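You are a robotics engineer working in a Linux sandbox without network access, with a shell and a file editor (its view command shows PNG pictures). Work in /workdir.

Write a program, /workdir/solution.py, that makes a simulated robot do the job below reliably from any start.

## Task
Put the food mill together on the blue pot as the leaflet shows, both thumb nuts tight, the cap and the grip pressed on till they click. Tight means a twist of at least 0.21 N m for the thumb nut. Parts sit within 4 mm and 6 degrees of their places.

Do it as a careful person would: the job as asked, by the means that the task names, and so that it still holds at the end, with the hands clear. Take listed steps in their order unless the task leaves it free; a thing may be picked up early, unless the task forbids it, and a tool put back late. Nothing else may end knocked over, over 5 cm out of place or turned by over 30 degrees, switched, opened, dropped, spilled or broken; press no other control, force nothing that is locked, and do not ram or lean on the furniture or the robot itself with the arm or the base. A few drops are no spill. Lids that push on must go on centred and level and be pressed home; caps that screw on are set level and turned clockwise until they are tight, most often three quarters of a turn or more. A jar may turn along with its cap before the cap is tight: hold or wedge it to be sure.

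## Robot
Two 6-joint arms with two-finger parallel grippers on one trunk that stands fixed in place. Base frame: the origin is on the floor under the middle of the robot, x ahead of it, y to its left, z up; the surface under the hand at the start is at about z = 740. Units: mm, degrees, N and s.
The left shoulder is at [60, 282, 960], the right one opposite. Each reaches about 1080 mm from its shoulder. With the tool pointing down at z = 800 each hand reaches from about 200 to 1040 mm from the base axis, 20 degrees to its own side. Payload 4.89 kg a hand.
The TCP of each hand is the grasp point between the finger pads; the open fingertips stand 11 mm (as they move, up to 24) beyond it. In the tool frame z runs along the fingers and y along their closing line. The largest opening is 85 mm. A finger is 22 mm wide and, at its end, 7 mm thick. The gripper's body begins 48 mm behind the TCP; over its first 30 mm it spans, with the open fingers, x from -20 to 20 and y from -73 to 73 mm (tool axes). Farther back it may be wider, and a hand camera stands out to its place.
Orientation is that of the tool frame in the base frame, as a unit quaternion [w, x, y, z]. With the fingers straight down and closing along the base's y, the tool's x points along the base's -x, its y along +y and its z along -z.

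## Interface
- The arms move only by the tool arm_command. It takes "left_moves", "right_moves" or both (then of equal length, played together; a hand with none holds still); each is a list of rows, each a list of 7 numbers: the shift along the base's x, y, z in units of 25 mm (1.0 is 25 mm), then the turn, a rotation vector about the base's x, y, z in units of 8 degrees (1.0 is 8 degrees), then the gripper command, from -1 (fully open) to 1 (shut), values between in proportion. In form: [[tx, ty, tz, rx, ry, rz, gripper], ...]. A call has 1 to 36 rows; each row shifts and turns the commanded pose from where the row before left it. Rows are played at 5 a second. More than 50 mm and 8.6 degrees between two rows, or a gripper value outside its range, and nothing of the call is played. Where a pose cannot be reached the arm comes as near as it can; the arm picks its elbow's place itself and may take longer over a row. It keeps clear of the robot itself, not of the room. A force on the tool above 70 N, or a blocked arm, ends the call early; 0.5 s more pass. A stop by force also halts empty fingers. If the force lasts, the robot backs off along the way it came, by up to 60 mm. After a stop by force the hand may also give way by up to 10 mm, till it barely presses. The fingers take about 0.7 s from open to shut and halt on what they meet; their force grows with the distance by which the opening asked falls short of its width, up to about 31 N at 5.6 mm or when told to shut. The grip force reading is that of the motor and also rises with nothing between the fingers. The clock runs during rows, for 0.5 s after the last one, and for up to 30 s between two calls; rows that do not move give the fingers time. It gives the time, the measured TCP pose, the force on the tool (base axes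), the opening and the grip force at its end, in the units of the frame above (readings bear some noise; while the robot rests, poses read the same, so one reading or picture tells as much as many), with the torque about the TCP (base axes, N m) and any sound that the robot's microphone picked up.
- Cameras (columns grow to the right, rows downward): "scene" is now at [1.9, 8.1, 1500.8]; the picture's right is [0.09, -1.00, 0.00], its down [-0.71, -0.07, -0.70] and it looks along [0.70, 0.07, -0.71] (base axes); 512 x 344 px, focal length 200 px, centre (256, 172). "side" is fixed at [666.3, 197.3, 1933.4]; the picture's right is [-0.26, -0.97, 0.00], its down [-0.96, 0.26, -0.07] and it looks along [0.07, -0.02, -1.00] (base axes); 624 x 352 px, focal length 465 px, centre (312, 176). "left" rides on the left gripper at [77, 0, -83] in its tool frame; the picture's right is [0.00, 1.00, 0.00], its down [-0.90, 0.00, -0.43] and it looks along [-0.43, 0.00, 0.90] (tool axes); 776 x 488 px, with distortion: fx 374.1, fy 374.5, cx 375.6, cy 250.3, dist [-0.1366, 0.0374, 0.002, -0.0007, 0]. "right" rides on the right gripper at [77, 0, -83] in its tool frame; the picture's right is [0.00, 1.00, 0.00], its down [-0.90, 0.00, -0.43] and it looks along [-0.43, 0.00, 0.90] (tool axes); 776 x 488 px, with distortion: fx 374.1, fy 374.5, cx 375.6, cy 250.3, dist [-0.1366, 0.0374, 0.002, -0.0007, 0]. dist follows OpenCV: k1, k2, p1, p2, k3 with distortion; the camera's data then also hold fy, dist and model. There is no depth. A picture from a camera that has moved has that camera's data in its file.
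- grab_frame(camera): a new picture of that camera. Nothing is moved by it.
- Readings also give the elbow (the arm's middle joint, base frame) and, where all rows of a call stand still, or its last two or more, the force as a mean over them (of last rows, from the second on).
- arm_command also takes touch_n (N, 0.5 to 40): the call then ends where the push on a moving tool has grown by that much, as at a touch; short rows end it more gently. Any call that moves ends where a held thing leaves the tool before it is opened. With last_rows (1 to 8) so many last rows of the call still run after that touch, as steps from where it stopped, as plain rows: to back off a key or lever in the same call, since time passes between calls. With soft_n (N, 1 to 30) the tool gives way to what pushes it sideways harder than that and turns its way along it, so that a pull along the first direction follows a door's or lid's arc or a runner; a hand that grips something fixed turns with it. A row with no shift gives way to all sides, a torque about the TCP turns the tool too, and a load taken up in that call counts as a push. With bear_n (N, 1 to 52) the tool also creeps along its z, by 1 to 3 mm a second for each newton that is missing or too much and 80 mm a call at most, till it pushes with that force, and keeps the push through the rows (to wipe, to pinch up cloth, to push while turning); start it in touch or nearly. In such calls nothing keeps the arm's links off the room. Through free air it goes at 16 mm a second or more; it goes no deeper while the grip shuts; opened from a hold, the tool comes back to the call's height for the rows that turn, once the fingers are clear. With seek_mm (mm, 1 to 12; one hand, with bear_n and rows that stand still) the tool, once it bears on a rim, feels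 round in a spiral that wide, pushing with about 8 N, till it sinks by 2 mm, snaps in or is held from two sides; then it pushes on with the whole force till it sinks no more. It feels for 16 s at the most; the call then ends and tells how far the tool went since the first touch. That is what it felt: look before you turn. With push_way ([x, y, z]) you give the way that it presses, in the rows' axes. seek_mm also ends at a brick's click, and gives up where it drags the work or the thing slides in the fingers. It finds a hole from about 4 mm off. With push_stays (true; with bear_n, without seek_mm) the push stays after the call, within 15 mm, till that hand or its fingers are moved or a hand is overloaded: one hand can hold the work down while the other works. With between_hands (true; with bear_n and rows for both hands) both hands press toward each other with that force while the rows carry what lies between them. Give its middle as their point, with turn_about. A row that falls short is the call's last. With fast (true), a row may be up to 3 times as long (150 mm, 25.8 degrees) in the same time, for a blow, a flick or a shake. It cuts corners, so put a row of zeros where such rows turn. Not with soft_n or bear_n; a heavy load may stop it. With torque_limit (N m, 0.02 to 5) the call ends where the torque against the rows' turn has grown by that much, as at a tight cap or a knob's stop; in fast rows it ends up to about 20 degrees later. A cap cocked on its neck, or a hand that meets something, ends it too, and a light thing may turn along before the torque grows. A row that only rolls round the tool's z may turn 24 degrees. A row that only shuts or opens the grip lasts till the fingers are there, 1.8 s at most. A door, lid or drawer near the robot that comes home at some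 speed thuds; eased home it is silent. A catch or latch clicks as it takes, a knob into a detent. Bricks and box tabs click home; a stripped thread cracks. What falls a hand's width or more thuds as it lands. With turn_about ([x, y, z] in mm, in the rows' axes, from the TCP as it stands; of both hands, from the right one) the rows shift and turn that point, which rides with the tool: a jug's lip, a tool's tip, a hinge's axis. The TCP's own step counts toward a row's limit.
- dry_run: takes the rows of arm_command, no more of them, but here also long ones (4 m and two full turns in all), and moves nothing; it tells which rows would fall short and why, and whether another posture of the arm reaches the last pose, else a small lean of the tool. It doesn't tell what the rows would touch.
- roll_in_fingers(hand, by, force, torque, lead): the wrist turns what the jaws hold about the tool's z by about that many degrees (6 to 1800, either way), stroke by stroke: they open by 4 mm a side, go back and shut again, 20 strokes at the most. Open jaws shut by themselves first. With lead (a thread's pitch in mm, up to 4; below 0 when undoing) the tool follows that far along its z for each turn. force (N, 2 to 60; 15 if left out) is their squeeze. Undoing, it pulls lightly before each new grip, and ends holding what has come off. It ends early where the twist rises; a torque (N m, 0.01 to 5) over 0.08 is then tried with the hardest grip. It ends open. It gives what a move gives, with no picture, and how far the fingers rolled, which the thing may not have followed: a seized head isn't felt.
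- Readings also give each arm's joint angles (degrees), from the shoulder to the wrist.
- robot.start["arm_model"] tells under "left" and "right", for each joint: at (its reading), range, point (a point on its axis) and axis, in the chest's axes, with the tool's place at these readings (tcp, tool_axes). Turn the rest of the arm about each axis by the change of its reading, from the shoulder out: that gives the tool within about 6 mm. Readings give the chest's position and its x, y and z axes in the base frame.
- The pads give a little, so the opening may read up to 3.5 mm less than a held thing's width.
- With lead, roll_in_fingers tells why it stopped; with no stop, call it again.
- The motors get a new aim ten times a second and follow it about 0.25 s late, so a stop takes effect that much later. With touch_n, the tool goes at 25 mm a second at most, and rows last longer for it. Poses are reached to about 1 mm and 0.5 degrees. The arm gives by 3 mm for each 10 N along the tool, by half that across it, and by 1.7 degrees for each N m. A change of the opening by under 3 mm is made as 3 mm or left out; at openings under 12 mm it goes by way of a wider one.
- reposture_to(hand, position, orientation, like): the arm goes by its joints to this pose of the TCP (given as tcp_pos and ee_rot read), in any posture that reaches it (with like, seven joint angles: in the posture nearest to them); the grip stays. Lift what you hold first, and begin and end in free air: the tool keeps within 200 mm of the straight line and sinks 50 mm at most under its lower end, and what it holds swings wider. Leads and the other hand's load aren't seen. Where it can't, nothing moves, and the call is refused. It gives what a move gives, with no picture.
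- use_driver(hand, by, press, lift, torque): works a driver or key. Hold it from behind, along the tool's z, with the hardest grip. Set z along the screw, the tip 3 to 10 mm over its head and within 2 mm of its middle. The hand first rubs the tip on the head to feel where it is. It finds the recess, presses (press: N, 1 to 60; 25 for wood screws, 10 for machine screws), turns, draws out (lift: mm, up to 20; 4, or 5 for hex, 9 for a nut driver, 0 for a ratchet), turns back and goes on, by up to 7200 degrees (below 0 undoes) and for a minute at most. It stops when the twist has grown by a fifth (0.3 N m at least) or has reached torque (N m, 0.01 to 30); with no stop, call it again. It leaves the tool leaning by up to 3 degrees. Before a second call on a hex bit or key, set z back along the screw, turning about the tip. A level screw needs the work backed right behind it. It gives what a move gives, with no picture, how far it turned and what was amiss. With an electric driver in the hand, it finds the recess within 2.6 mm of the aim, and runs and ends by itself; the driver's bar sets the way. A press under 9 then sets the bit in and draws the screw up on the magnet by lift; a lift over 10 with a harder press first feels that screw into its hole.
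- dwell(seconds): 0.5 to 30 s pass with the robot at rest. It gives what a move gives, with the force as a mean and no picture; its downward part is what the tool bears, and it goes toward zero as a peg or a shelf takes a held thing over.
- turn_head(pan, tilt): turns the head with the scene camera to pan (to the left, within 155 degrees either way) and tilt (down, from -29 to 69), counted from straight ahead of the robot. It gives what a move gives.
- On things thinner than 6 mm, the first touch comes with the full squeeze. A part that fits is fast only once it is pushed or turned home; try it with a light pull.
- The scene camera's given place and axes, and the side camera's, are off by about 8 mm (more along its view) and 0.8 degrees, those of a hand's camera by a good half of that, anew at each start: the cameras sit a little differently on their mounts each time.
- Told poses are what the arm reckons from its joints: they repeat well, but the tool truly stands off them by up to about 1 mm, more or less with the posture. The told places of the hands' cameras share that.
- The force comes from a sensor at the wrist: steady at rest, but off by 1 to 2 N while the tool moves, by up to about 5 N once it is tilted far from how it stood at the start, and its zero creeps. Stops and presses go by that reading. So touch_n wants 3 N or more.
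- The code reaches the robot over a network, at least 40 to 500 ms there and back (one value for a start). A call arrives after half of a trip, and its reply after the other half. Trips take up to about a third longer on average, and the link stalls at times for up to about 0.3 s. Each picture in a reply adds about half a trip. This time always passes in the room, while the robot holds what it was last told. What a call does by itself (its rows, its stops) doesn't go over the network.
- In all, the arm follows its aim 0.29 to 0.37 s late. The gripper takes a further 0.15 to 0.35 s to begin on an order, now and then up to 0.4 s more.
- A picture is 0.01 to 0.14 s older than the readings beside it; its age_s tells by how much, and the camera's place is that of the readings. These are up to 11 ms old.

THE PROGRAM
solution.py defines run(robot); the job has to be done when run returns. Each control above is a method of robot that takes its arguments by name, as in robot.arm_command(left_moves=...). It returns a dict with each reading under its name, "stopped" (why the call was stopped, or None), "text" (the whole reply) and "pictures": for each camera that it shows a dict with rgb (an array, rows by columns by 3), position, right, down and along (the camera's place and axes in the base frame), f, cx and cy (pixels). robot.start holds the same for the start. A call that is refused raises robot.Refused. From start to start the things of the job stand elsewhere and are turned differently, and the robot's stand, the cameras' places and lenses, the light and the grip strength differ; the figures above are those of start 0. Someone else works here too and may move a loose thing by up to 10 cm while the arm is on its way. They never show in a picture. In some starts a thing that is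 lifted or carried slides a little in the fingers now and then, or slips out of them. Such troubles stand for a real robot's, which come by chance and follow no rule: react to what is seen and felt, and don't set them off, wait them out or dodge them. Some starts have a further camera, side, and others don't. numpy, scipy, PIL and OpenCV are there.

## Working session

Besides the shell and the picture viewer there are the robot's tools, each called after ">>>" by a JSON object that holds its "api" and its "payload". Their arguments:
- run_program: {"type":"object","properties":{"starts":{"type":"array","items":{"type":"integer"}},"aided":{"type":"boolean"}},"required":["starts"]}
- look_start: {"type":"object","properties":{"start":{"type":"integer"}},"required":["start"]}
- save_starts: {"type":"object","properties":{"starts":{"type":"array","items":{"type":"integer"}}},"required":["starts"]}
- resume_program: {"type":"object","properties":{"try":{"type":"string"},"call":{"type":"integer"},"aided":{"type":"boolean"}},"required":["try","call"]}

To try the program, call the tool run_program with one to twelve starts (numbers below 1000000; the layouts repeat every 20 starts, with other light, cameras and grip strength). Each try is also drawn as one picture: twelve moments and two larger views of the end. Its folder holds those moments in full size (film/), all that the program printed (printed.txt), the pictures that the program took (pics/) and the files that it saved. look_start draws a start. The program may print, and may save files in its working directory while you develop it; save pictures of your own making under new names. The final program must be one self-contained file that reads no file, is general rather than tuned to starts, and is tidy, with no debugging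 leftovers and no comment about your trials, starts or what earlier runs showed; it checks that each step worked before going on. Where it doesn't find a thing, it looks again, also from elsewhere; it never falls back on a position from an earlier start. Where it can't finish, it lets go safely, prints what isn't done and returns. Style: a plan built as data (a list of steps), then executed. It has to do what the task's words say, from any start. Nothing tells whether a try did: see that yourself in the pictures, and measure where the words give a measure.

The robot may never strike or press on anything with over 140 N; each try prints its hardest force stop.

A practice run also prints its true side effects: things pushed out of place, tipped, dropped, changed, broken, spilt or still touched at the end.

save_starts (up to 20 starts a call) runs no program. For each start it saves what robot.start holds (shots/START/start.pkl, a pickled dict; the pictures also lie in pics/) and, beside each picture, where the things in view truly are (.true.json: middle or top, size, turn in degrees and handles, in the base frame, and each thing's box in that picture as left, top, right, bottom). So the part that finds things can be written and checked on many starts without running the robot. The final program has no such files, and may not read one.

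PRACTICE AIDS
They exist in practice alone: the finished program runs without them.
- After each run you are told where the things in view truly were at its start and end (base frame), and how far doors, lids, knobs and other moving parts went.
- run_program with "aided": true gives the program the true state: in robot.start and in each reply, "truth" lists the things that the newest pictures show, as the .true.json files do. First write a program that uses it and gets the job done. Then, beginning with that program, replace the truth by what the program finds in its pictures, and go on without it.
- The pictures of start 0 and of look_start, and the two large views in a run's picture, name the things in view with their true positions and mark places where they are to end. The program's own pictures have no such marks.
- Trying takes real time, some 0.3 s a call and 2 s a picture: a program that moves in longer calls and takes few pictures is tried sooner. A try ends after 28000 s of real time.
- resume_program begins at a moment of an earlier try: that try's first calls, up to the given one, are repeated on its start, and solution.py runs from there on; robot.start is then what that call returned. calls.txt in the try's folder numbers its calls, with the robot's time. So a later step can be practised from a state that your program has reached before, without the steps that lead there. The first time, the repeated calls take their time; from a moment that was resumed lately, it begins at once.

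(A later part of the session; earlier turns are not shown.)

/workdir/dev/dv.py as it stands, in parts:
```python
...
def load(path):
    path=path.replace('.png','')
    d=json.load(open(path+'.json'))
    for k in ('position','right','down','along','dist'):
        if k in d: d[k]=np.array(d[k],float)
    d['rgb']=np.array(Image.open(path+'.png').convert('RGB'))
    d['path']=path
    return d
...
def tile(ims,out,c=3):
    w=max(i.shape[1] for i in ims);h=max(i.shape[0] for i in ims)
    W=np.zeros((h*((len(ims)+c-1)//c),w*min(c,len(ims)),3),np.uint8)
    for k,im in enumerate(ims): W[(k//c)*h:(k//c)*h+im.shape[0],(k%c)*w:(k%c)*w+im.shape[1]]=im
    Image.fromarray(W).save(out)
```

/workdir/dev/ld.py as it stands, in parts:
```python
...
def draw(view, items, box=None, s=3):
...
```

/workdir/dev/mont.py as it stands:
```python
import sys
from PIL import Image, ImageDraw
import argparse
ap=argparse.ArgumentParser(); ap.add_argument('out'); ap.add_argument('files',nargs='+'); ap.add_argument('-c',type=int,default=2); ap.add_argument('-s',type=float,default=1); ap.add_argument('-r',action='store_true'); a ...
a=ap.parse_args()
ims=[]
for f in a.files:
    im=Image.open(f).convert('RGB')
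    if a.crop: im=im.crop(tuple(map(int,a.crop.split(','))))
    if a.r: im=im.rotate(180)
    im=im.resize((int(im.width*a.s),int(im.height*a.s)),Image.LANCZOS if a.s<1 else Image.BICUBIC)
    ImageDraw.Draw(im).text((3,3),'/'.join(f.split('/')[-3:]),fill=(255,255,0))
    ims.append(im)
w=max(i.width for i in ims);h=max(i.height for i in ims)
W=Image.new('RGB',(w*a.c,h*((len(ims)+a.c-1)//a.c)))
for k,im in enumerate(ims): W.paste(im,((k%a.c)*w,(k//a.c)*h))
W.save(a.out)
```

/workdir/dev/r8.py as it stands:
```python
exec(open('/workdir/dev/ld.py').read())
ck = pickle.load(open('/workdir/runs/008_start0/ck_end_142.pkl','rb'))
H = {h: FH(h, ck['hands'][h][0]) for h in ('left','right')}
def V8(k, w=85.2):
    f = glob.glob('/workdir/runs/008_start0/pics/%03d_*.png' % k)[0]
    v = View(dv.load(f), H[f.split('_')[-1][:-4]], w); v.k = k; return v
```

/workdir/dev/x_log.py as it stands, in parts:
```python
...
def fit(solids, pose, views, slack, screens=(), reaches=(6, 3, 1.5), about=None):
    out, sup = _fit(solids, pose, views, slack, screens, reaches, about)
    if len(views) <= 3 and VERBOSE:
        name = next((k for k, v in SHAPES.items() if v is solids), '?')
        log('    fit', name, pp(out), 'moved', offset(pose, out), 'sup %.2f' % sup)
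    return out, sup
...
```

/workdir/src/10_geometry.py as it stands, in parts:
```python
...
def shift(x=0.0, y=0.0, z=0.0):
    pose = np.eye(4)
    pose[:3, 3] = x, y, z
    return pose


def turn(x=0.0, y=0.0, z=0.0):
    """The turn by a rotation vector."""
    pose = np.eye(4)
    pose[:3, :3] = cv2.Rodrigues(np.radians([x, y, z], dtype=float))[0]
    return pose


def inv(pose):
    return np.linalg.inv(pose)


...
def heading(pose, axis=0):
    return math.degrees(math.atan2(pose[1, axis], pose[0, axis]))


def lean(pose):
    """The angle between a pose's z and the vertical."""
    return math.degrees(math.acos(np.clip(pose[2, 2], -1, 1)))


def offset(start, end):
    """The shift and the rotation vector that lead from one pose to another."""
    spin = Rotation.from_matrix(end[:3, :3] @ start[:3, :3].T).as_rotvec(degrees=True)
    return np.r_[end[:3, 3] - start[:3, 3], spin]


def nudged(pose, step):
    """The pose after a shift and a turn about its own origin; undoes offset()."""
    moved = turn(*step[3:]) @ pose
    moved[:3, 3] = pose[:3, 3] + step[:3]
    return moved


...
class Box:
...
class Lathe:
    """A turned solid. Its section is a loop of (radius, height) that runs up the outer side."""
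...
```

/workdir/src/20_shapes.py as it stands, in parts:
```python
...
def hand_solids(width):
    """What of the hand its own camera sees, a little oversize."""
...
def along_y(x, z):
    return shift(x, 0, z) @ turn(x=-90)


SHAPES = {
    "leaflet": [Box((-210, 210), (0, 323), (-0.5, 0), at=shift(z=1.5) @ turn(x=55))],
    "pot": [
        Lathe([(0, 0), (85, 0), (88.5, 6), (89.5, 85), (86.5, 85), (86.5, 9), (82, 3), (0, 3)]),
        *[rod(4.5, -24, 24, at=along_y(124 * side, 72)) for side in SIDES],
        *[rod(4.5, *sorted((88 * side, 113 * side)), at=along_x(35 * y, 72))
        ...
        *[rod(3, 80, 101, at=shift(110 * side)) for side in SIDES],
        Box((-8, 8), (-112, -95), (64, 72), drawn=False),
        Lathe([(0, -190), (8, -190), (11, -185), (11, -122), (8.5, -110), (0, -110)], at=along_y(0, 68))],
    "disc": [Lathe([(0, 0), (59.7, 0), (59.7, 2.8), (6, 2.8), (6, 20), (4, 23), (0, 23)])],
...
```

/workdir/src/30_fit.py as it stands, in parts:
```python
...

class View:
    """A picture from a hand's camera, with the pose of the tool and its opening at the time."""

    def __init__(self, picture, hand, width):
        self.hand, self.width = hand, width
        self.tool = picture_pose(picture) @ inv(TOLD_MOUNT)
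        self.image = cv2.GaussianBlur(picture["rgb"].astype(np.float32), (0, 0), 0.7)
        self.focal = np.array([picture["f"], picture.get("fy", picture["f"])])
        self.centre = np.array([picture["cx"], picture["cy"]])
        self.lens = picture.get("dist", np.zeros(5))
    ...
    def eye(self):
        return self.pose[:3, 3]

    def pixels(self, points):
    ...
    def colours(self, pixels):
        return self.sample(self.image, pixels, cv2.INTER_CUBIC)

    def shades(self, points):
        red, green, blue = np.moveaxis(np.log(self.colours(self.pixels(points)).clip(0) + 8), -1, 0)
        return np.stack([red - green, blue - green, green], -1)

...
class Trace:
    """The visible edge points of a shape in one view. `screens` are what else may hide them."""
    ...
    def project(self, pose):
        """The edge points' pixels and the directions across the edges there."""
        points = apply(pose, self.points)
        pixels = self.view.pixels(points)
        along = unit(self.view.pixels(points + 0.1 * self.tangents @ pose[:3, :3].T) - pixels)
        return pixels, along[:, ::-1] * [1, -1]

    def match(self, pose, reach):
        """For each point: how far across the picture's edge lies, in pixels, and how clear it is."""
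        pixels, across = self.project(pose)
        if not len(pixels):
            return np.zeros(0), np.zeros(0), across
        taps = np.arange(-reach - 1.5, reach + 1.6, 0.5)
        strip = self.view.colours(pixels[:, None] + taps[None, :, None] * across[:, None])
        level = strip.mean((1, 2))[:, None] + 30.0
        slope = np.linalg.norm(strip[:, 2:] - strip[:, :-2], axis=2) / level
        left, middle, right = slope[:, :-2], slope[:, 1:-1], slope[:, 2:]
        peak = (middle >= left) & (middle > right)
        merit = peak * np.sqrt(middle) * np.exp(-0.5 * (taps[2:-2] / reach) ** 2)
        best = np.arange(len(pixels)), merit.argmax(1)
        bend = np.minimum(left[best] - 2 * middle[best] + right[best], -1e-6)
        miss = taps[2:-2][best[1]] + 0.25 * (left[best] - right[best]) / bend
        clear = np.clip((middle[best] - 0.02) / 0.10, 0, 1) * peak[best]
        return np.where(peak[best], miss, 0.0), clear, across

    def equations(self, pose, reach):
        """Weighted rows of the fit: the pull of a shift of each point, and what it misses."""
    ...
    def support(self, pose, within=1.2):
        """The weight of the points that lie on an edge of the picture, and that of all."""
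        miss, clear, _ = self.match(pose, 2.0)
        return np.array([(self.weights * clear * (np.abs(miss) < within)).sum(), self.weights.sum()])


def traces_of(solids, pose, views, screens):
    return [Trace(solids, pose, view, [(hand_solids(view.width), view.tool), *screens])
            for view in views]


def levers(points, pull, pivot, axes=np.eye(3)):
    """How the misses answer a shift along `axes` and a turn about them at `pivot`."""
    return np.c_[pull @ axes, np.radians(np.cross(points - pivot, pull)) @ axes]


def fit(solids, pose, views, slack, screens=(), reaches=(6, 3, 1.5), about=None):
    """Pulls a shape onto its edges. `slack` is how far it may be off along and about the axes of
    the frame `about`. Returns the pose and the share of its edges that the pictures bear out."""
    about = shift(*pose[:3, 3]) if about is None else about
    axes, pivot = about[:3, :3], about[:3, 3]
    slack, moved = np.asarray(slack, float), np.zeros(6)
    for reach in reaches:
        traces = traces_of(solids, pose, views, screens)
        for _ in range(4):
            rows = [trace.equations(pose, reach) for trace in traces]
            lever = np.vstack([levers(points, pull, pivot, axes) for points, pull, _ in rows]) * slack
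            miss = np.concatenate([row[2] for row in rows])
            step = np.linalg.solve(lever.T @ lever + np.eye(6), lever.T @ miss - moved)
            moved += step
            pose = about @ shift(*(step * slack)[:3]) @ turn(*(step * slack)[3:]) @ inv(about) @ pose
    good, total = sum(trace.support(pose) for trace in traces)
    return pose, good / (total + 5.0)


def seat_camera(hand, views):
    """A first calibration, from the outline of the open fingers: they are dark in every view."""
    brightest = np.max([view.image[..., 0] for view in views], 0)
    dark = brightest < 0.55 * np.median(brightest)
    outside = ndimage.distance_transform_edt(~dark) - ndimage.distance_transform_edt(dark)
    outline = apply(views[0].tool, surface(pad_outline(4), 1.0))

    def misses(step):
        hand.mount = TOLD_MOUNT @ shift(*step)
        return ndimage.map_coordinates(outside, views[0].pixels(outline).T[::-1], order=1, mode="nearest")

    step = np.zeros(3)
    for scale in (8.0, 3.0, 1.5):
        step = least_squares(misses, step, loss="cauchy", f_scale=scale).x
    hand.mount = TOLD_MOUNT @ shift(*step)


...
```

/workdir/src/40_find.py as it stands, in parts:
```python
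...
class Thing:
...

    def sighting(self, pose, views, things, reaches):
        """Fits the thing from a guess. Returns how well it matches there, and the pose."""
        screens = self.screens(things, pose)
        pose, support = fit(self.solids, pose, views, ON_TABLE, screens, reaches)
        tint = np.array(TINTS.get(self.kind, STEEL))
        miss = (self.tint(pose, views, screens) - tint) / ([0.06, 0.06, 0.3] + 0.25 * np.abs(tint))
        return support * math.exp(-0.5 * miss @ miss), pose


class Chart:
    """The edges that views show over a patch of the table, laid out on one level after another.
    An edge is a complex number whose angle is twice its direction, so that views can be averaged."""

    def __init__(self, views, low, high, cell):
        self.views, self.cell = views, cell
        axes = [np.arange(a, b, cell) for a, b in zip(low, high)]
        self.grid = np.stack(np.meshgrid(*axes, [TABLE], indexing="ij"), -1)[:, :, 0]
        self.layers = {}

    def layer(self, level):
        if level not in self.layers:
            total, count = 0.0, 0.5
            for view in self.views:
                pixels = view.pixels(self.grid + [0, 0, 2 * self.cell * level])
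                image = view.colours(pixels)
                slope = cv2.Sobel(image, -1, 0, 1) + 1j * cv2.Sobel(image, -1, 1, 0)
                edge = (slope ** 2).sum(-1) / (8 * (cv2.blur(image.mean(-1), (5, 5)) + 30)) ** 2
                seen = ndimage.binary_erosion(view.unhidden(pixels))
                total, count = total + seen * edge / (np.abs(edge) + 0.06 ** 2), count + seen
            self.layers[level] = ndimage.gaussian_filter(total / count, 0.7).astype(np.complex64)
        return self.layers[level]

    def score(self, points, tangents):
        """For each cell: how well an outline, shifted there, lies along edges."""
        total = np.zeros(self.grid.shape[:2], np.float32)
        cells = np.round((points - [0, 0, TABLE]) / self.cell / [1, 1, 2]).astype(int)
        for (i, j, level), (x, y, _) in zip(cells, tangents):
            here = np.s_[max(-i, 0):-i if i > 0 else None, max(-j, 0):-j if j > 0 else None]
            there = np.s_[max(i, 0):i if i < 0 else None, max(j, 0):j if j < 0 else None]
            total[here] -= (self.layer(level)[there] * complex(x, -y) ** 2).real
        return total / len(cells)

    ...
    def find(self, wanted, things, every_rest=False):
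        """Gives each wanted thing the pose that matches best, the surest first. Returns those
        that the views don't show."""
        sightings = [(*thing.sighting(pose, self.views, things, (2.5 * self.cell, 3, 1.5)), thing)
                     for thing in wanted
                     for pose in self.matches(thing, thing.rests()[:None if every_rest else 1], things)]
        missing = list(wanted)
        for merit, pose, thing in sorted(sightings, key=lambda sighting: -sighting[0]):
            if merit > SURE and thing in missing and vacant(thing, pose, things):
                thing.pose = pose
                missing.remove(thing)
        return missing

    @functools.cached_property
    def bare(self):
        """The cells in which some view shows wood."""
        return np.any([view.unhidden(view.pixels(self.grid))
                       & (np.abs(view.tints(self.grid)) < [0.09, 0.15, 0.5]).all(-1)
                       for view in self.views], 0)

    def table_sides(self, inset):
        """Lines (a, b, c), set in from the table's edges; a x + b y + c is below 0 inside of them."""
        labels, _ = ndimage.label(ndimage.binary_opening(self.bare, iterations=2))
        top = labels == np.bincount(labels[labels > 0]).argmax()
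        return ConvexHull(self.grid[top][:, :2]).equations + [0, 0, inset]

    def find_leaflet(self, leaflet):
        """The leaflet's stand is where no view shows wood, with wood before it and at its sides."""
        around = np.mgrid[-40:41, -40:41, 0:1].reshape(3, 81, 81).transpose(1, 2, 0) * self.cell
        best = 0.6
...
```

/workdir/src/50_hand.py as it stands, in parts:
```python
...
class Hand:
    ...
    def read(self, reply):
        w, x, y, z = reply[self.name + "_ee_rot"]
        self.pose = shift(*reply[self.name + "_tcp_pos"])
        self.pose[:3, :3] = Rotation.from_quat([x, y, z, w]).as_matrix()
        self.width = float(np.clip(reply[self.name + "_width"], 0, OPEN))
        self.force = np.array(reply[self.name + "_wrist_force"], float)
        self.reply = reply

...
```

View /tmp/m.png

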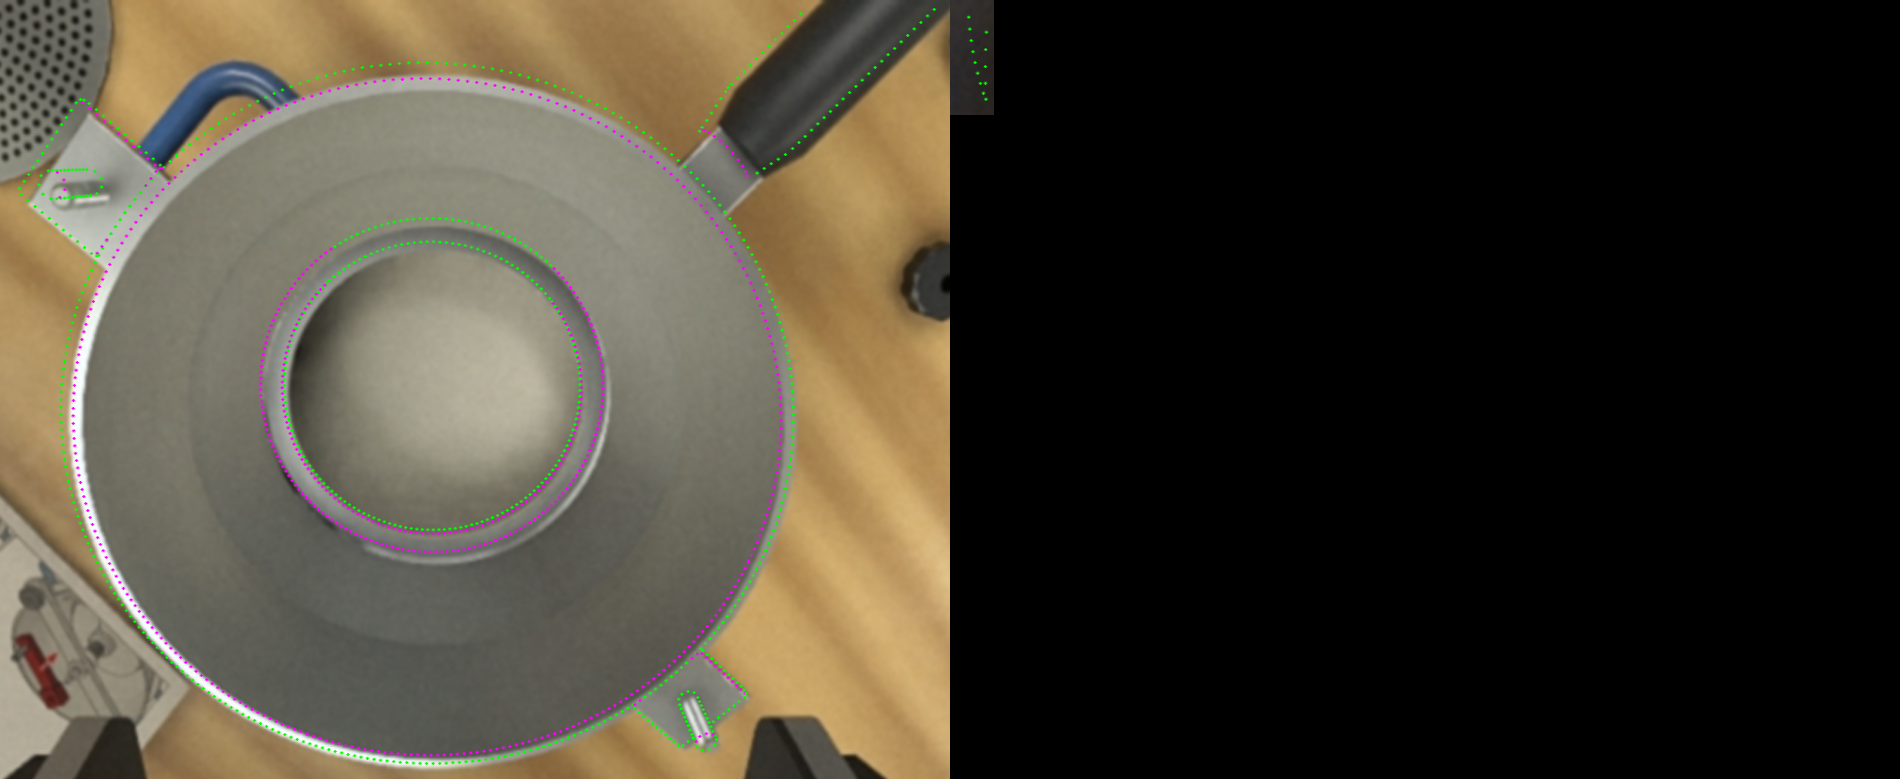

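```bash
cd /workdir && export OMP_NUM_THREADS=1 OPENBLAS_NUM_THREADS=1 && python3 dev/mont.py /tmp/m.png $(for k in 047 054 057 067 075 078 105 112 123 130 141 148 159 168 170; do echo runs/008_start0/pics/${k}_left.png; done) -c 4 -s 0.62
```

```text
(no output)
```

View /tmp/m.png

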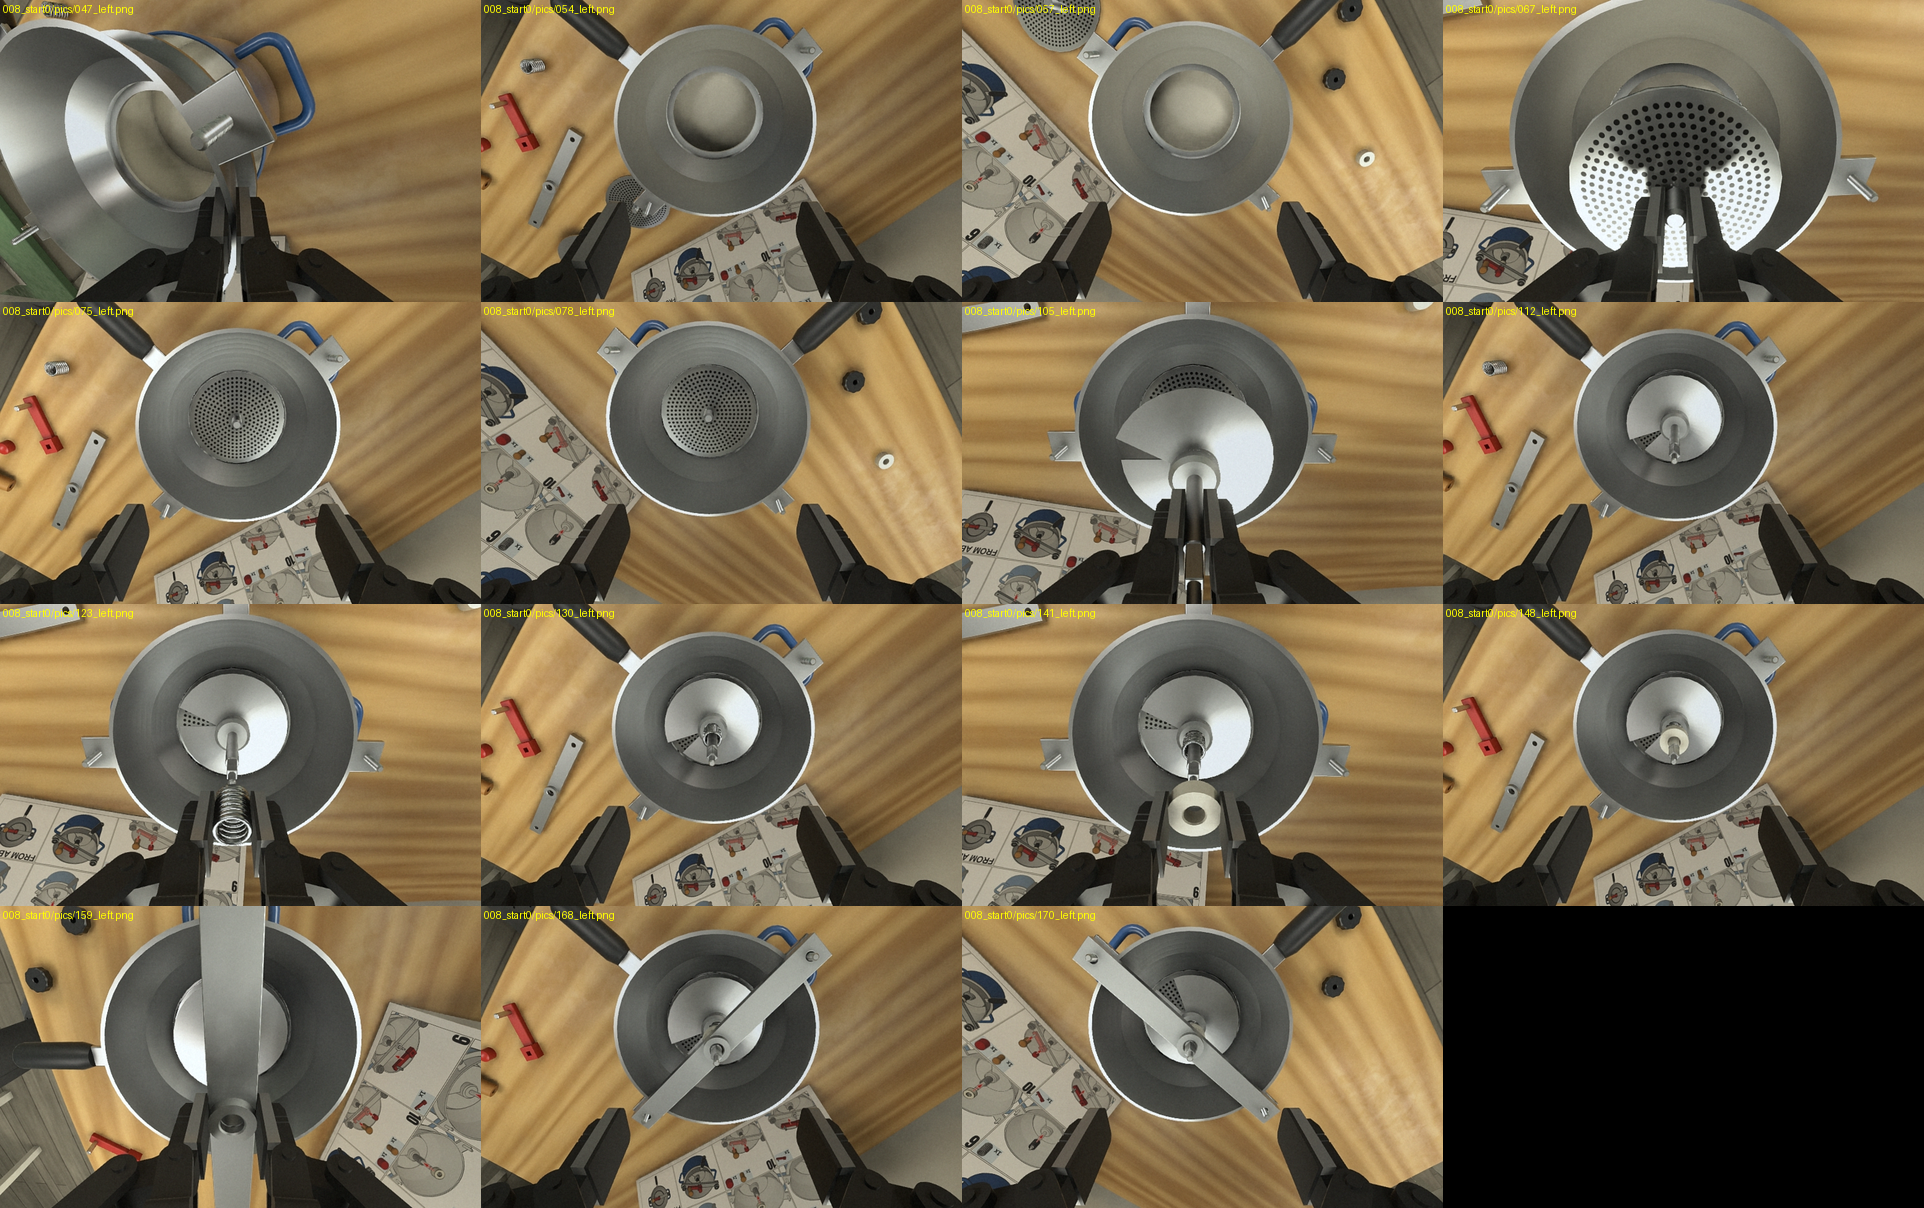

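```bash
cd /workdir && export OMP_NUM_THREADS=1 OPENBLAS_NUM_THREADS=1 && python3 - <<'EOF'
exec(open('/workdir/dev/r8.py').read())
vs=[V8(k) for k in (54,57)]
P = shift(801,220.5,789.5)@turn(z=-88)
for sl in [(3,3,0,0,0,2),(3,3,5,0,0,2),(3,3,5,2,2,2)]:
    Q,s=fit(SHAPES['bowl'],P,vs,sl,reaches=(10,6,4,2,1.5,1.5)); print(sl,Q[:3,3],heading(Q),lean(Q),s)
for v in vs:
    Q,s=fit(SHAPES['bowl'],P,[v],(5,5,5,0,0,2),reaches=(10,6,4,2,1.5,1.5)); print(v.k,Q[:3,3],heading(Q),lean(Q),s)
    Q,s=fit(SHAPES['bowl'],P,[v],(5,5,5,2,2,2),reaches=(10,6,4,2,1.5,1.5)); print(v.k,Q[:3,3],heading(Q),lean(Q),s)
# table things in those views, z free
r=pickle.load(open('runs/008_start0/ck_disc_46.pkl','rb'))['poses']
for n in ('bar','crank','disc','collar','first nut','second nut'):
    Q,s=fit(SHAPES[n.split()[-1]],r[n],vs,(3,3,5,0,0,2),reaches=(6,4,2,1.5,1.5)); print(n,r[n][:3,3],Q[:3,3],s)
Q,s=fit(SHAPES['bowl'],P,vs,(3,3,5,0,0,2),reaches=(10,6,4,2,1.5,1.5))
ims=[draw(v,[(SHAPES['bowl'],Q),(SHAPES['pot'],r['pot'],[(SHAPES['bowl'],Q)])],'auto',2.1) for v in vs]
dv.tile(ims,'/tmp/m.png',2)
EOF
```

```text
(3, 3, 0, 0, 0, 2) [801.34 223.77 789.5 ] -87.85931219360921 0.0 0.7037834793768803
(3, 3, 5, 0, 0, 2) [801.62 223.54 788.58] -87.79480176180765 0.0 0.7308206290013994
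(3, 3, 5, 2, 2, 2) [801.82 223.73 788.32] -87.72230280044974 0.33646298453193113 0.7478877878228204
54 [801.27 224.42 788.63] -87.83721189275605 0.0 0.7837371618188673
54 [801.32 224.4  788.59] -87.71981374781777 0.06167461005334085 0.7867591975080851
57 [801.69 223.45 788.7 ] -87.89479866029974 0.0 0.8221985554634408
57 [801.85 223.42 788.63] -87.81230492647722 0.29753671228932865 0.8111724508527781
bar [691.82 -79.9  740.  ] [691.74 -79.4  739.54] 0.6977575210323187
crank [620.44 -33.63 740.  ] [620.18 -33.45 739.35] 0.8834092394346651
disc [829.5   -0.52 740.  ] [829.61  -0.86 740.12] 0.7491450762203119
collar [652.35 494.03 740.  ] [652.71 493.87 739.8 ] 0.796048295523586
first nut [560.69 275.25 740.  ] [560.84 275.45 739.12] 0.8324847254918253
second nut [627.37 337.49 740.  ] [627.52 337.74 738.53] 0.8436765762758843
```

View /tmp/m.png

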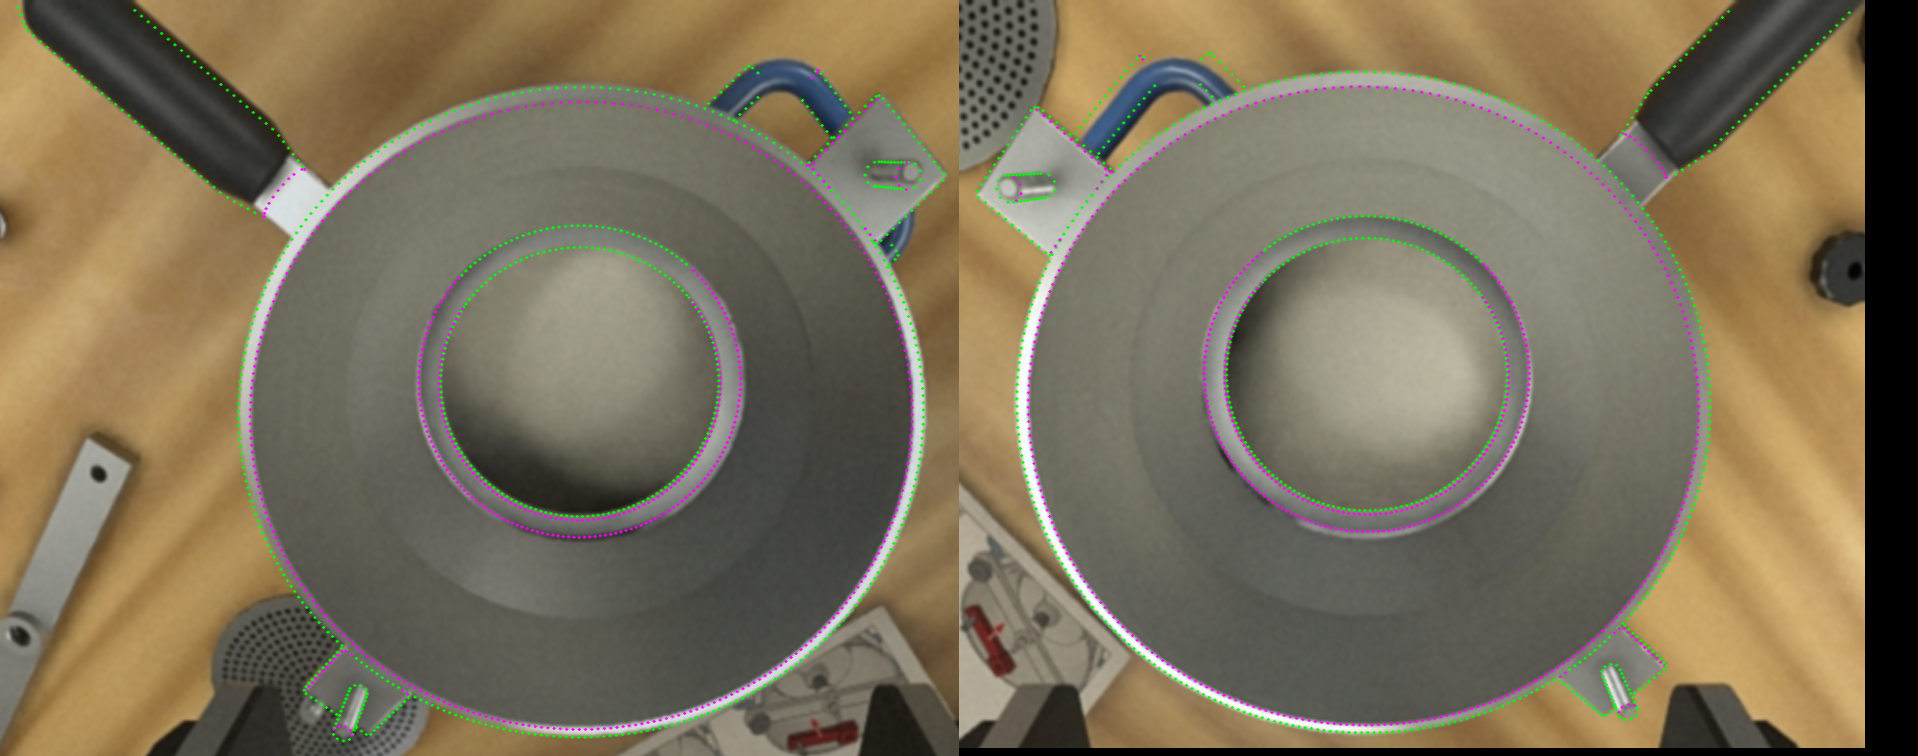

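```bash
cd /workdir && export OMP_NUM_THREADS=1 OPENBLAS_NUM_THREADS=1 && cp -r src /tmp/src_v1 && python3 - <<'EOF'
import re
s=open('src/30_fit.py').read()
s=s.replace('''    def shades(self, points):
''','''    @functools.cached_property
    def ridges(self):
        """The picture's edges, thinned and evened out, as complex numbers (see `edge_field`)."""
        edges = edge_field(self.image)
        edges /= cv2.dilate(np.abs(edges), np.ones((5, 5))) + 0.04 ** 2
        return np.pad(ndimage.gaussian_filter(edges[1:-1, 1:-1], 0.8), 1)

    def shades(self, points):
''')
s=s.replace('''class View:
''','''def edge_field(image):
    """The relative contrast at each pixel as a complex number, whose angle is twice the direction
    across the edge, so that a step from dark to light and one from light to dark are alike."""
    slope = cv2.Sobel(image, -1, 1, 0) + 1j * cv2.Sobel(image, -1, 0, 1)
    return (slope ** 2).sum(-1) / (8 * (cv2.blur(image.mean(-1), (5, 5)) + 30)) ** 2


class View:
''',1)
s=s.replace('''    def match(self, pose, reach):
''','''    def score(self, poses):
        """For each of many poses near the first one: the weight of the points that lie along edges."""
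        some = np.s_[::1 + len(self.points) // 250]
        across = self.project(poses[0])[1][some] @ [1, -1j]
        points = self.points[some] @ poses[:, :3, :3].transpose(0, 2, 1) + poses[:, None, :3, 3]
        column, row = np.moveaxis(np.rint(self.view.pixels(points)).astype(int), -1, 0)
        height, width = self.view.ridges.shape
        edges = self.view.ridges[row.clip(0, height - 1), column.clip(0, width - 1)]
        return (edges @ (self.weights[some] * across ** 2)).real * some.step

    def match(self, pose, reach):
''')
a=s.index('def fit(solids'); b=s.index('def seat_camera')
s=s[:a]+'''def search(traces, pose, slack, about):
    """Tries many steps from a pose, in units of the slack, and closes in on the best."""
    dice, total = np.random.default_rng(0), sum(trace.weights.sum() for trace in traces) + 5.0
    best = np.zeros((1, 6))
    for spread in (1.0, 0.3, 0.1):
        steps = np.vstack([best, np.repeat(best, 900 // len(best), 0) + spread * dice.normal(size=(900, 6))])
        steps *= slack > 0
        moves = np.tile(np.eye(4), (len(steps), 1, 1))
        moves[:, :3, 3] = (steps * slack)[:, :3]
        moves[:, :3, :3] = Rotation.from_rotvec((steps * slack)[:, 3:], degrees=True).as_matrix()
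        poses = about @ moves @ inv(about) @ pose
        order = np.argsort(0.004 * (steps ** 2).sum(1) - sum(trace.score(poses) for trace in traces) / total)
        best = steps[order[:12]]
    return poses[order[0]], best[0]


def fit(solids, pose, views, slack, screens=(), about=None):
    """Pulls a shape onto its edges. `slack` is how far it may be off along and about the axes of
    the frame `about`. Returns the pose and the share of its edges that the pictures bear out."""
    about = shift(*pose[:3, 3]) if about is None else about
    axes, pivot, slack = about[:3, :3], about[:3, 3], np.asarray(slack, float)
    pose, moved = search(traces_of(solids, pose, views, screens), pose, slack, about)
    traces = traces_of(solids, pose, views, screens)
    for reach in (3, 3, 2, 2, 1.5, 1.5):
        rows = [trace.equations(pose, reach) for trace in traces]
        lever = np.vstack([levers(points, pull, pivot, axes) for points, pull, _ in rows]) * slack
        miss = np.concatenate([row[2] for row in rows])
        step = np.linalg.solve(lever.T @ lever + np.eye(6), lever.T @ miss - moved)
        moved = moved + step
        pose = about @ shift(*(step * slack)[:3]) @ turn(*(step * slack)[3:]) @ inv(about) @ pose
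    good, total = sum(trace.support(pose) for trace in traces)
    return pose, good / (total + 5.0)


'''+s[b:]
open('src/30_fit.py','w').write(s)
s=open('src/40_find.py').read()
s=s.replace('def sighting(self, pose, views, things, reaches):','def sighting(self, pose, views, things):').replace('ON_TABLE, screens, reaches)','ON_TABLE, screens)')
s=s.replace('self.views, things, (2.5 * self.cell, 3, 1.5))','self.views, things)')
s=s.replace('''                image = view.colours(pixels)
                slope = cv2.Sobel(image, -1, 0, 1) + 1j * cv2.Sobel(image, -1, 1, 0)
                edge = (slope ** 2).sum(-1) / (8 * (cv2.blur(image.mean(-1), (5, 5)) + 30)) ** 2
''','''                edge = edge_field(view.colours(pixels))
''').replace('complex(x, -y) ** 2','complex(y, -x) ** 2')
s=s.replace('''one level after another.
    An edge is a complex number whose angle is twice its direction, so that views can be averaged."""''','''one level after another."""''')
open('src/40_find.py','w').write(s)
EOF
python3 - <<'EOF'
exec(open('/workdir/dev/r8.py').read())
import time
rng=np.random.default_rng(1)
P = shift(801.5,223.7,788.6)@turn(z=-87.8)
for ks in [(54,57),(54,),(57,)]:
    vs=[V8(k) for k in ks]; t=time.time(); out=[]
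    for i in range(12):
        Q,s=fit(SHAPES['bowl'],nudged(P,rng.normal(size=6)*[4,4,2,0,0,3]),vs,(4,4,2,0,0,3)); out.append([*offset(P,Q)[[0,1,2,5]],s])
    print(ks,(time.time()-t)/12); print(np.array(out).T)
EOF
cat dev/det.py
```

```text
(54, 57) 0.11790722608566284
[[ 0.11  0.13  0.06  0.09 -0.16  0.11  0.07  0.07  0.01  0.11  0.09 -0.02]
 [-0.1  -0.17  0.18  0.02  0.44 -0.06  0.22  0.09  0.23 -0.11  0.1   0.33]
 [-0.08  0.01 -0.34 -0.23 -0.17 -0.14 -0.35 -0.19 -0.31 -0.06 -0.27 -0.25]
 [ 0.03 -0.03  0.06  0.07 -0.11  0.05  0.09  0.07 -0.1   0.02  0.02  0.05]
 [ 0.74  0.72  0.78  0.76  0.76  0.74  0.78  0.76  0.79  0.73  0.76  0.79]]
(54,) 0.05807344118754069
[[-0.23 -0.23 -0.23 -0.23 -0.23 -0.23 -0.23 -0.23 -0.23 -0.24 -0.23 -0.23]
 [ 0.72  0.7   0.73  0.71  0.71  0.71  0.71  0.72  0.7   0.72  0.71  0.71]
 [ 0.03  0.03  0.02  0.01  0.01  0.01  0.02  0.02  0.    0.02  0.02  0.01]
 [-0.04  0.19 -0.06 -2.06  0.03 -2.08  0.1  -0.05 -3.43 -0.04  0.08 -0.02]
 [ 0.78  0.8   0.79  0.73  0.78  0.73  0.8   0.79  0.72  0.78  0.8   0.78]]
(57,) 0.06360995769500732
[[ 0.2   0.17  0.17  0.18  0.18  0.18  0.19  0.18  0.17  0.18  0.17  0.18]
 [-0.23 -0.25 -0.24 -0.24 -0.24 -0.24 -0.24 -0.25 -0.25 -0.24 -0.24 -0.24]
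 [ 0.1   0.09  0.09  0.1   0.11  0.1   0.1   0.09  0.09  0.12  0.09  0.11]
 [-0.16  0.13 -0.05 -0.08 -0.08 -0.08 -0.13 -0.07  0.14 -0.1  -0.05 -0.07]
 [ 0.83  0.83  0.81  0.82  0.82  0.82  0.82  0.82  0.83  0.82  0.81  0.81]]
exec(open('/workdir/dev/ld.py').read())
import time
fs=(RECS7+RECS)[eval(sys.argv[1])]
for f in fs:
    t0=time.time()
    hands,views,truth=load_rec(f); V=views[:8 if f in RECS7 else 6]
    for H in hands.values(): seat_camera(H,[v for v in V if v.hand is H])
    big=[Thing(n) for n in('pot','bowl','bar')]; mid=[Thing('disc'),Thing('sweeper')]; leaf=Thing('leaflet')
    small=[Thing(n) for n in('crank','first nut','second nut','cap','collar','spring','grip')]
    things=big+mid+[leaf]+small; LOG.clear()
    Chart(V,(440,-560),(1150,900),4.).find(big,things)
    t1=time.time()
    calibrate(list(hands.values()),V,[t for t in big if t.pose is not None],(10,6,4,2.5,1.5))
    t2=time.time()
    Chart(V,(440,-560),(1400,900),8.).find_leaflet(leaf)
    Chart(V,(440,-560),(1150,900),3.).find(mid,things)
    Chart(V,(440,-560),(1150,800),2.).find(small,things)
    calibrate(list(hands.values()),V,[t for t in things if t.pose is not None and t is not leaf],(2.5,1.5))
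    out=f[-11:-8]+' %.0f %.0f %.0f'%(t1-t0,t2-t1,time.time()-t2)
    for t in things:
        tr=[p for n,p in truth.items() if n.rstrip('2')==t.kind]
        L=[(min([np.linalg.norm((apply(p,t.middle)-apply(q,t.middle))[:2]) for q in tr]+[999]),s,v) for n,p,s,v in LOG if n==t.name and p is not None]
        good=max([v for d,s,v in L if d<22]+[0]); bad=max([v for d,s,v in L if d>=22]+[0])
        e=min([np.linalg.norm((apply(t.pose,t.middle)-apply(q,t.middle))[:2]) for q in tr]+[999]) if t.pose is not None else -1
        ye=wrap((heading(t.pose)-heading(tr[0]))*360/SYMMETRY[t.kind])*SYMMETRY[t.kind]/360 if t.kind in SYMMETRY and t.pose is not None and tr else 0
        out+=' %s %d/%d%s'%(t.kind[:3],good*100,bad*100,'' if 0<=e<(15 if t is leaf else 3) and abs(ye)<3 else '[%.0f,%.0f]'%(e,ye))
    print(out,flush=True)
    pickle.dump(({h:H.mount for h,H in hands.items()},{t.name:t.pose for t in things}),open(f.replace('rec.pkl','det.pkl'),'wb'))
```

```bash
cd /workdir && export OMP_NUM_THREADS=1 OPENBLAS_NUM_THREADS=1 && python3 - <<'EOF'
s=open('src/30_fit.py').read()
s=s.replace('''    for spread in (1.0, 0.3, 0.1):
        steps = np.vstack([best, np.repeat(best, 900 // len(best), 0) + spread * dice.normal(size=(900, 6))])
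        steps *= slack > 0
''','''    for spread in (1.0, 0.3, 0.1, 0.05):
        strides = dice.normal(size=(900, 6)) * np.where(dice.random((900, 6)) < 0.15, 1.0, spread)
        steps = np.vstack([best, np.repeat(best, 900 // len(best), 0) + strides * (slack > 0)])
''')
open('src/30_fit.py','w').write(s)
EOF
python3 - <<'EOF'
exec(open('/workdir/dev/r8.py').read())
import time
rng=np.random.default_rng(1)
P = shift(801.5,223.7,788.6)@turn(z=-87.8)
for ks in [(54,),(57,)]:
    vs=[V8(k) for k in ks]; t=time.time(); out=[]
    for i in range(16):
        Q,s=fit(SHAPES['bowl'],nudged(P,rng.normal(size=6)*[4,4,2,0,0,3]),vs,(4,4,2,0,0,3)); out.append([*offset(P,Q)[[0,1,2,5]],s])
    print(ks,(time.time()-t)/12); print(np.array(out).T[3:])
# handle dims
vs=[V8(k) for k in (54,57,75,78,112,114,130,132,148,150,168,170)]
B=SHAPES['bowl']; Ps=[]
for v in vs:
    Q,s=fit(B[:-1],P,[v],(4,4,2,0,0,3)); Ps.append(Q); print(v.k,Q[:3,3],round(heading(Q),2),round(s,2))
def handle(d): return Lathe([(0, d['e']), (d['r']-3, d['e']), (d['r'], d['e']+5), (d['r'], d['t']), (d['n'], d['s']), (0, d['s'])], at=along_y(0, d['z']))
d=dict(e=-190,r=11,t=-122,n=8.5,s=-110,z=68)
def sc(d):
    tot=0
    for v,Q in zip(vs,Ps):
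        t=Trace([handle(d)],Q,v,[(B[:1],Q)]); m,c,_=t.match(Q,3.); tot+=np.array([(t.weights*c*np.exp(-m**2/1.5)).sum(),t.weights.sum()])
    return tot[0]/tot[1]
for st in (2,1,1,.5,.5,.25):
    for k in d:
        d[k]=max([d[k]+st*i for i in (-2,-1,0,1,2)],key=lambda x:sc({**d,k:x}))
print(d,sc(d))
EOF
```

```text
(54,) 0.10420358180999756
[[-0.09  0.05 -0.02 -0.02  0.01  0.01  0.14 -0.06  0.18 -0.03 -0.03  0.16  0.13 -0.03 -0.04 -0.08]
 [ 0.8   0.79  0.78  0.78  0.78  0.78  0.8   0.78  0.8   0.78  0.78  0.8   0.8   0.78  0.78  0.8 ]]
(57,) 0.09542616208394368
[[-0.07 -0.05 -0.04 -0.06 -0.1  -0.01 -0.11 -0.1  -0.1  -0.03  0.09 -0.09 -0.05 -0.05 -0.11 -0.05]
 [ 0.82  0.82  0.81  0.82  0.82  0.81  0.82  0.82  0.82  0.81  0.83  0.82  0.81  0.82  0.82  0.81]]
54 [801.27 224.42 788.63] -87.83 0.82
57 [801.68 223.46 788.7 ] -87.87 0.84
75 [800.67 221.29 788.45] -90.52 0.8
78 [801.09 220.39 788.68] -90.32 0.84
112 [800.89 221.11 788.18] -90.39 0.7
114 [801.14 220.4  788.69] -90.3 0.67
130 [800.96 221.26 788.61] -90.39 0.69
132 [801.15 220.1  788.49] -90.31 0.67
148 [800.82 221.2  788.52] -90.38 0.71
150 [801.23 220.25 788.59] -90.41 0.67
168 [799.44 223.4  788.56] -89.92 0.6
170 [799.89 222.45 788.42] -89.04 0.61
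{'e': -187.0, 'r': 11.75, 't': -124.25, 'n': 8.5, 's': -114.25, 'z': 68.75} 0.7211950889641798
```

```bash
cd /workdir && export OMP_NUM_THREADS=1 OPENBLAS_NUM_THREADS=1 && python3 - <<'EOF'
s=open('src/20_shapes.py').read()
s=s.replace('''        Box((-8, 8), (-112, -95), (64, 72), drawn=False),
        Lathe([(0, -190), (8, -190), (11, -185), (11, -122), (8.5, -110), (0, -110)], at=along_y(0, 68))],''','''        Box((-8, 8), (-114, -95), (64, 72), drawn=False),
        Lathe([(0, -188), (8.6, -188), (11.6, -183), (11.6, -124), (8.5, -114), (0, -114)], at=along_y(0, 68.5))],''')
open('src/20_shapes.py','w').write(s)
EOF
grep -n -A9 "== set_down" runs/008_start0/log.txt | sed -E 's/\|?[^|]*joints allow[^|]*//g' | cut -c1-200 | tail -12; grep -E "^(6[5-9]|7[0-2]) " runs/008_start0/log.txt | cut -c1-150
python3 - <<'EOF'
exec(open('/workdir/dev/r8.py').read())
ims=[]
for k,n,w,ckn in [(47,'bowl',3,'fixbowl_37'),(67,'disc',11,'fixdisc_53'),(105,'sweeper',9.6,'fixsweeper_84'),(123,'spring',18,'fixspring_100'),(141,'collar',27,'fixcollar_116'),(159,'bar',23,'fixbar_132')]:
    hold=pickle.load(open('runs/008_start0/ck_%s.pkl'%ckn,'rb'))['hands']['left'][4]
    v=V8(k,w); out=[]
    for sl in [(2,.5,1,.5,2,.5),(3,.5,6,.7,5,.7)]:
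        Q,s=fit(SHAPES[n],v.tool@hold,[v],sl,about=v.tool)
        out+=[offset(hold,inv(v.tool)@Q),round(s,2)]
    print(n,*out); ims.append(draw(v,[(SHAPES[n],Q,[(hand_solids(w),v.tool)])],'auto',{'bowl':1,'disc':1.7,'sweeper':1.3,'bar':1}.get(n,4)))
dv.tile(ims,'/tmp/m.png',3)
EOF
```

```text
41-== bring bowl 
--
116:== set_down  

118-72 look right sweeper[805.0, -57.0, 813.0] y118.0 t1
119-    fit sweeper (802.2 -57.7 809.9 y120.0 l0.6) moved [0.5 0.3 0.  0.3 0.8 0. ] sup 0.09
|stops so far: 1, the hardest at 70 N|stopped in row 5 (right hand): the force on the tool passed its limit at 70 N (the readings are from after the stop); the commanded pose is now the measured one
|stops so far: 1, the hardest at 70 N|stopped in row 3 (right hand): the force on the tool changed by as much as was asked; the commanded pose now lies on the row's line, as far along as the tool got
|stops so far: 1, the hardest at 70 N
|stops so far: 1, the hardest at 70 N
124-== take sweeper tilt 0
|stops so far: 1, the hardest at 70 N
65 t162  r 13 [ 326.7  287.4 -207.5]  -> [ 826.9 -182.7  892.9] F [ 0.1  0.3 -0.7] T -0.06 0.02 0.03 w 30.8 right joints allow a turn about the tool's
66 look right sweeper[827.0, -183.0, 798.0] y-63.0 t0
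67 t164  r 1 [ -0.1   0.3 -15.5]  -> [ 827.  -181.8  877.3] F [-0.4  0.5 -0.3] T -0.06 -0.04 0.02 w 30.8 right joints allow a turn about the tool's z 
68 t167  r 11 [  0.   0. -55.] {'touch_n': 6} -> [ 827.  -181.7  821.9] F [-0.3  0.5 -0.4] T -0.09 -0.07 0.03 w 30.8 right joints allow a turn about t
69 t169  r 3 [0. 0. 0.]  -> [ 827.  -181.8  822. ] F [-0.3 -0.2  0.1] T -0.11 -0.03 0.02 w 9.6 right joints allow a turn about the tool's z of: [150.0
70 t171  r 5 [ 0.  0. 70.]  -> [ 826.9 -181.6  891.9] F [-0.1  0.3 -3. ] T -0.05 -0.02 -0.01 w 9.6 right joints allow a turn about the tool's z of: [1
71 t176  r 23 [-24.6 125.1  -0. ]  -> [801.4 -58.  892.5] F [-0.1  0.  -2.6] T 0.00 -0.02 0.02 w 5.2 right joints allow a turn about the tool's z of: 
72 look right sweeper[805.0, -57.0, 813.0] y118.0 t1
bowl [-7.37  1.85  1.05 -0.51 -0.65 -0.18] 0.64 [-7.34  2.01  0.91 -0.49 -0.94 -1.1 ] 0.68
disc [ 0.09 -0.    1.42  0.07 -0.31  0.01] 0.9 [ 0.11 -0.03  1.43  0.05 -0.35  0.  ] 0.9
sweeper [-0.62 -0.12 -0.66 -0.01  0.21 -0.16] 0.94 [-0.63 -0.12 -0.66 -0.01  0.2  -0.17] 0.95
spring [-1.06  0.15  0.77 -0.04 -1.54  0.  ] 0.67 [-3.23  0.13  4.46 -0.12 -0.12 -0.01] 0.71
collar [ 0.91 -0.06 -0.32  0.08 -0.52 -0.  ] 0.86 [ 0.94 -0.07 -0.36  0.12 -0.53 -0.  ] 0.85
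bar [ 0.49 -0.07 -0.42  0.01 -0.83  0.01] 0.85 [-0.21 -0.07 -0.43  0.05 -0.8   0.01] 0.83
```

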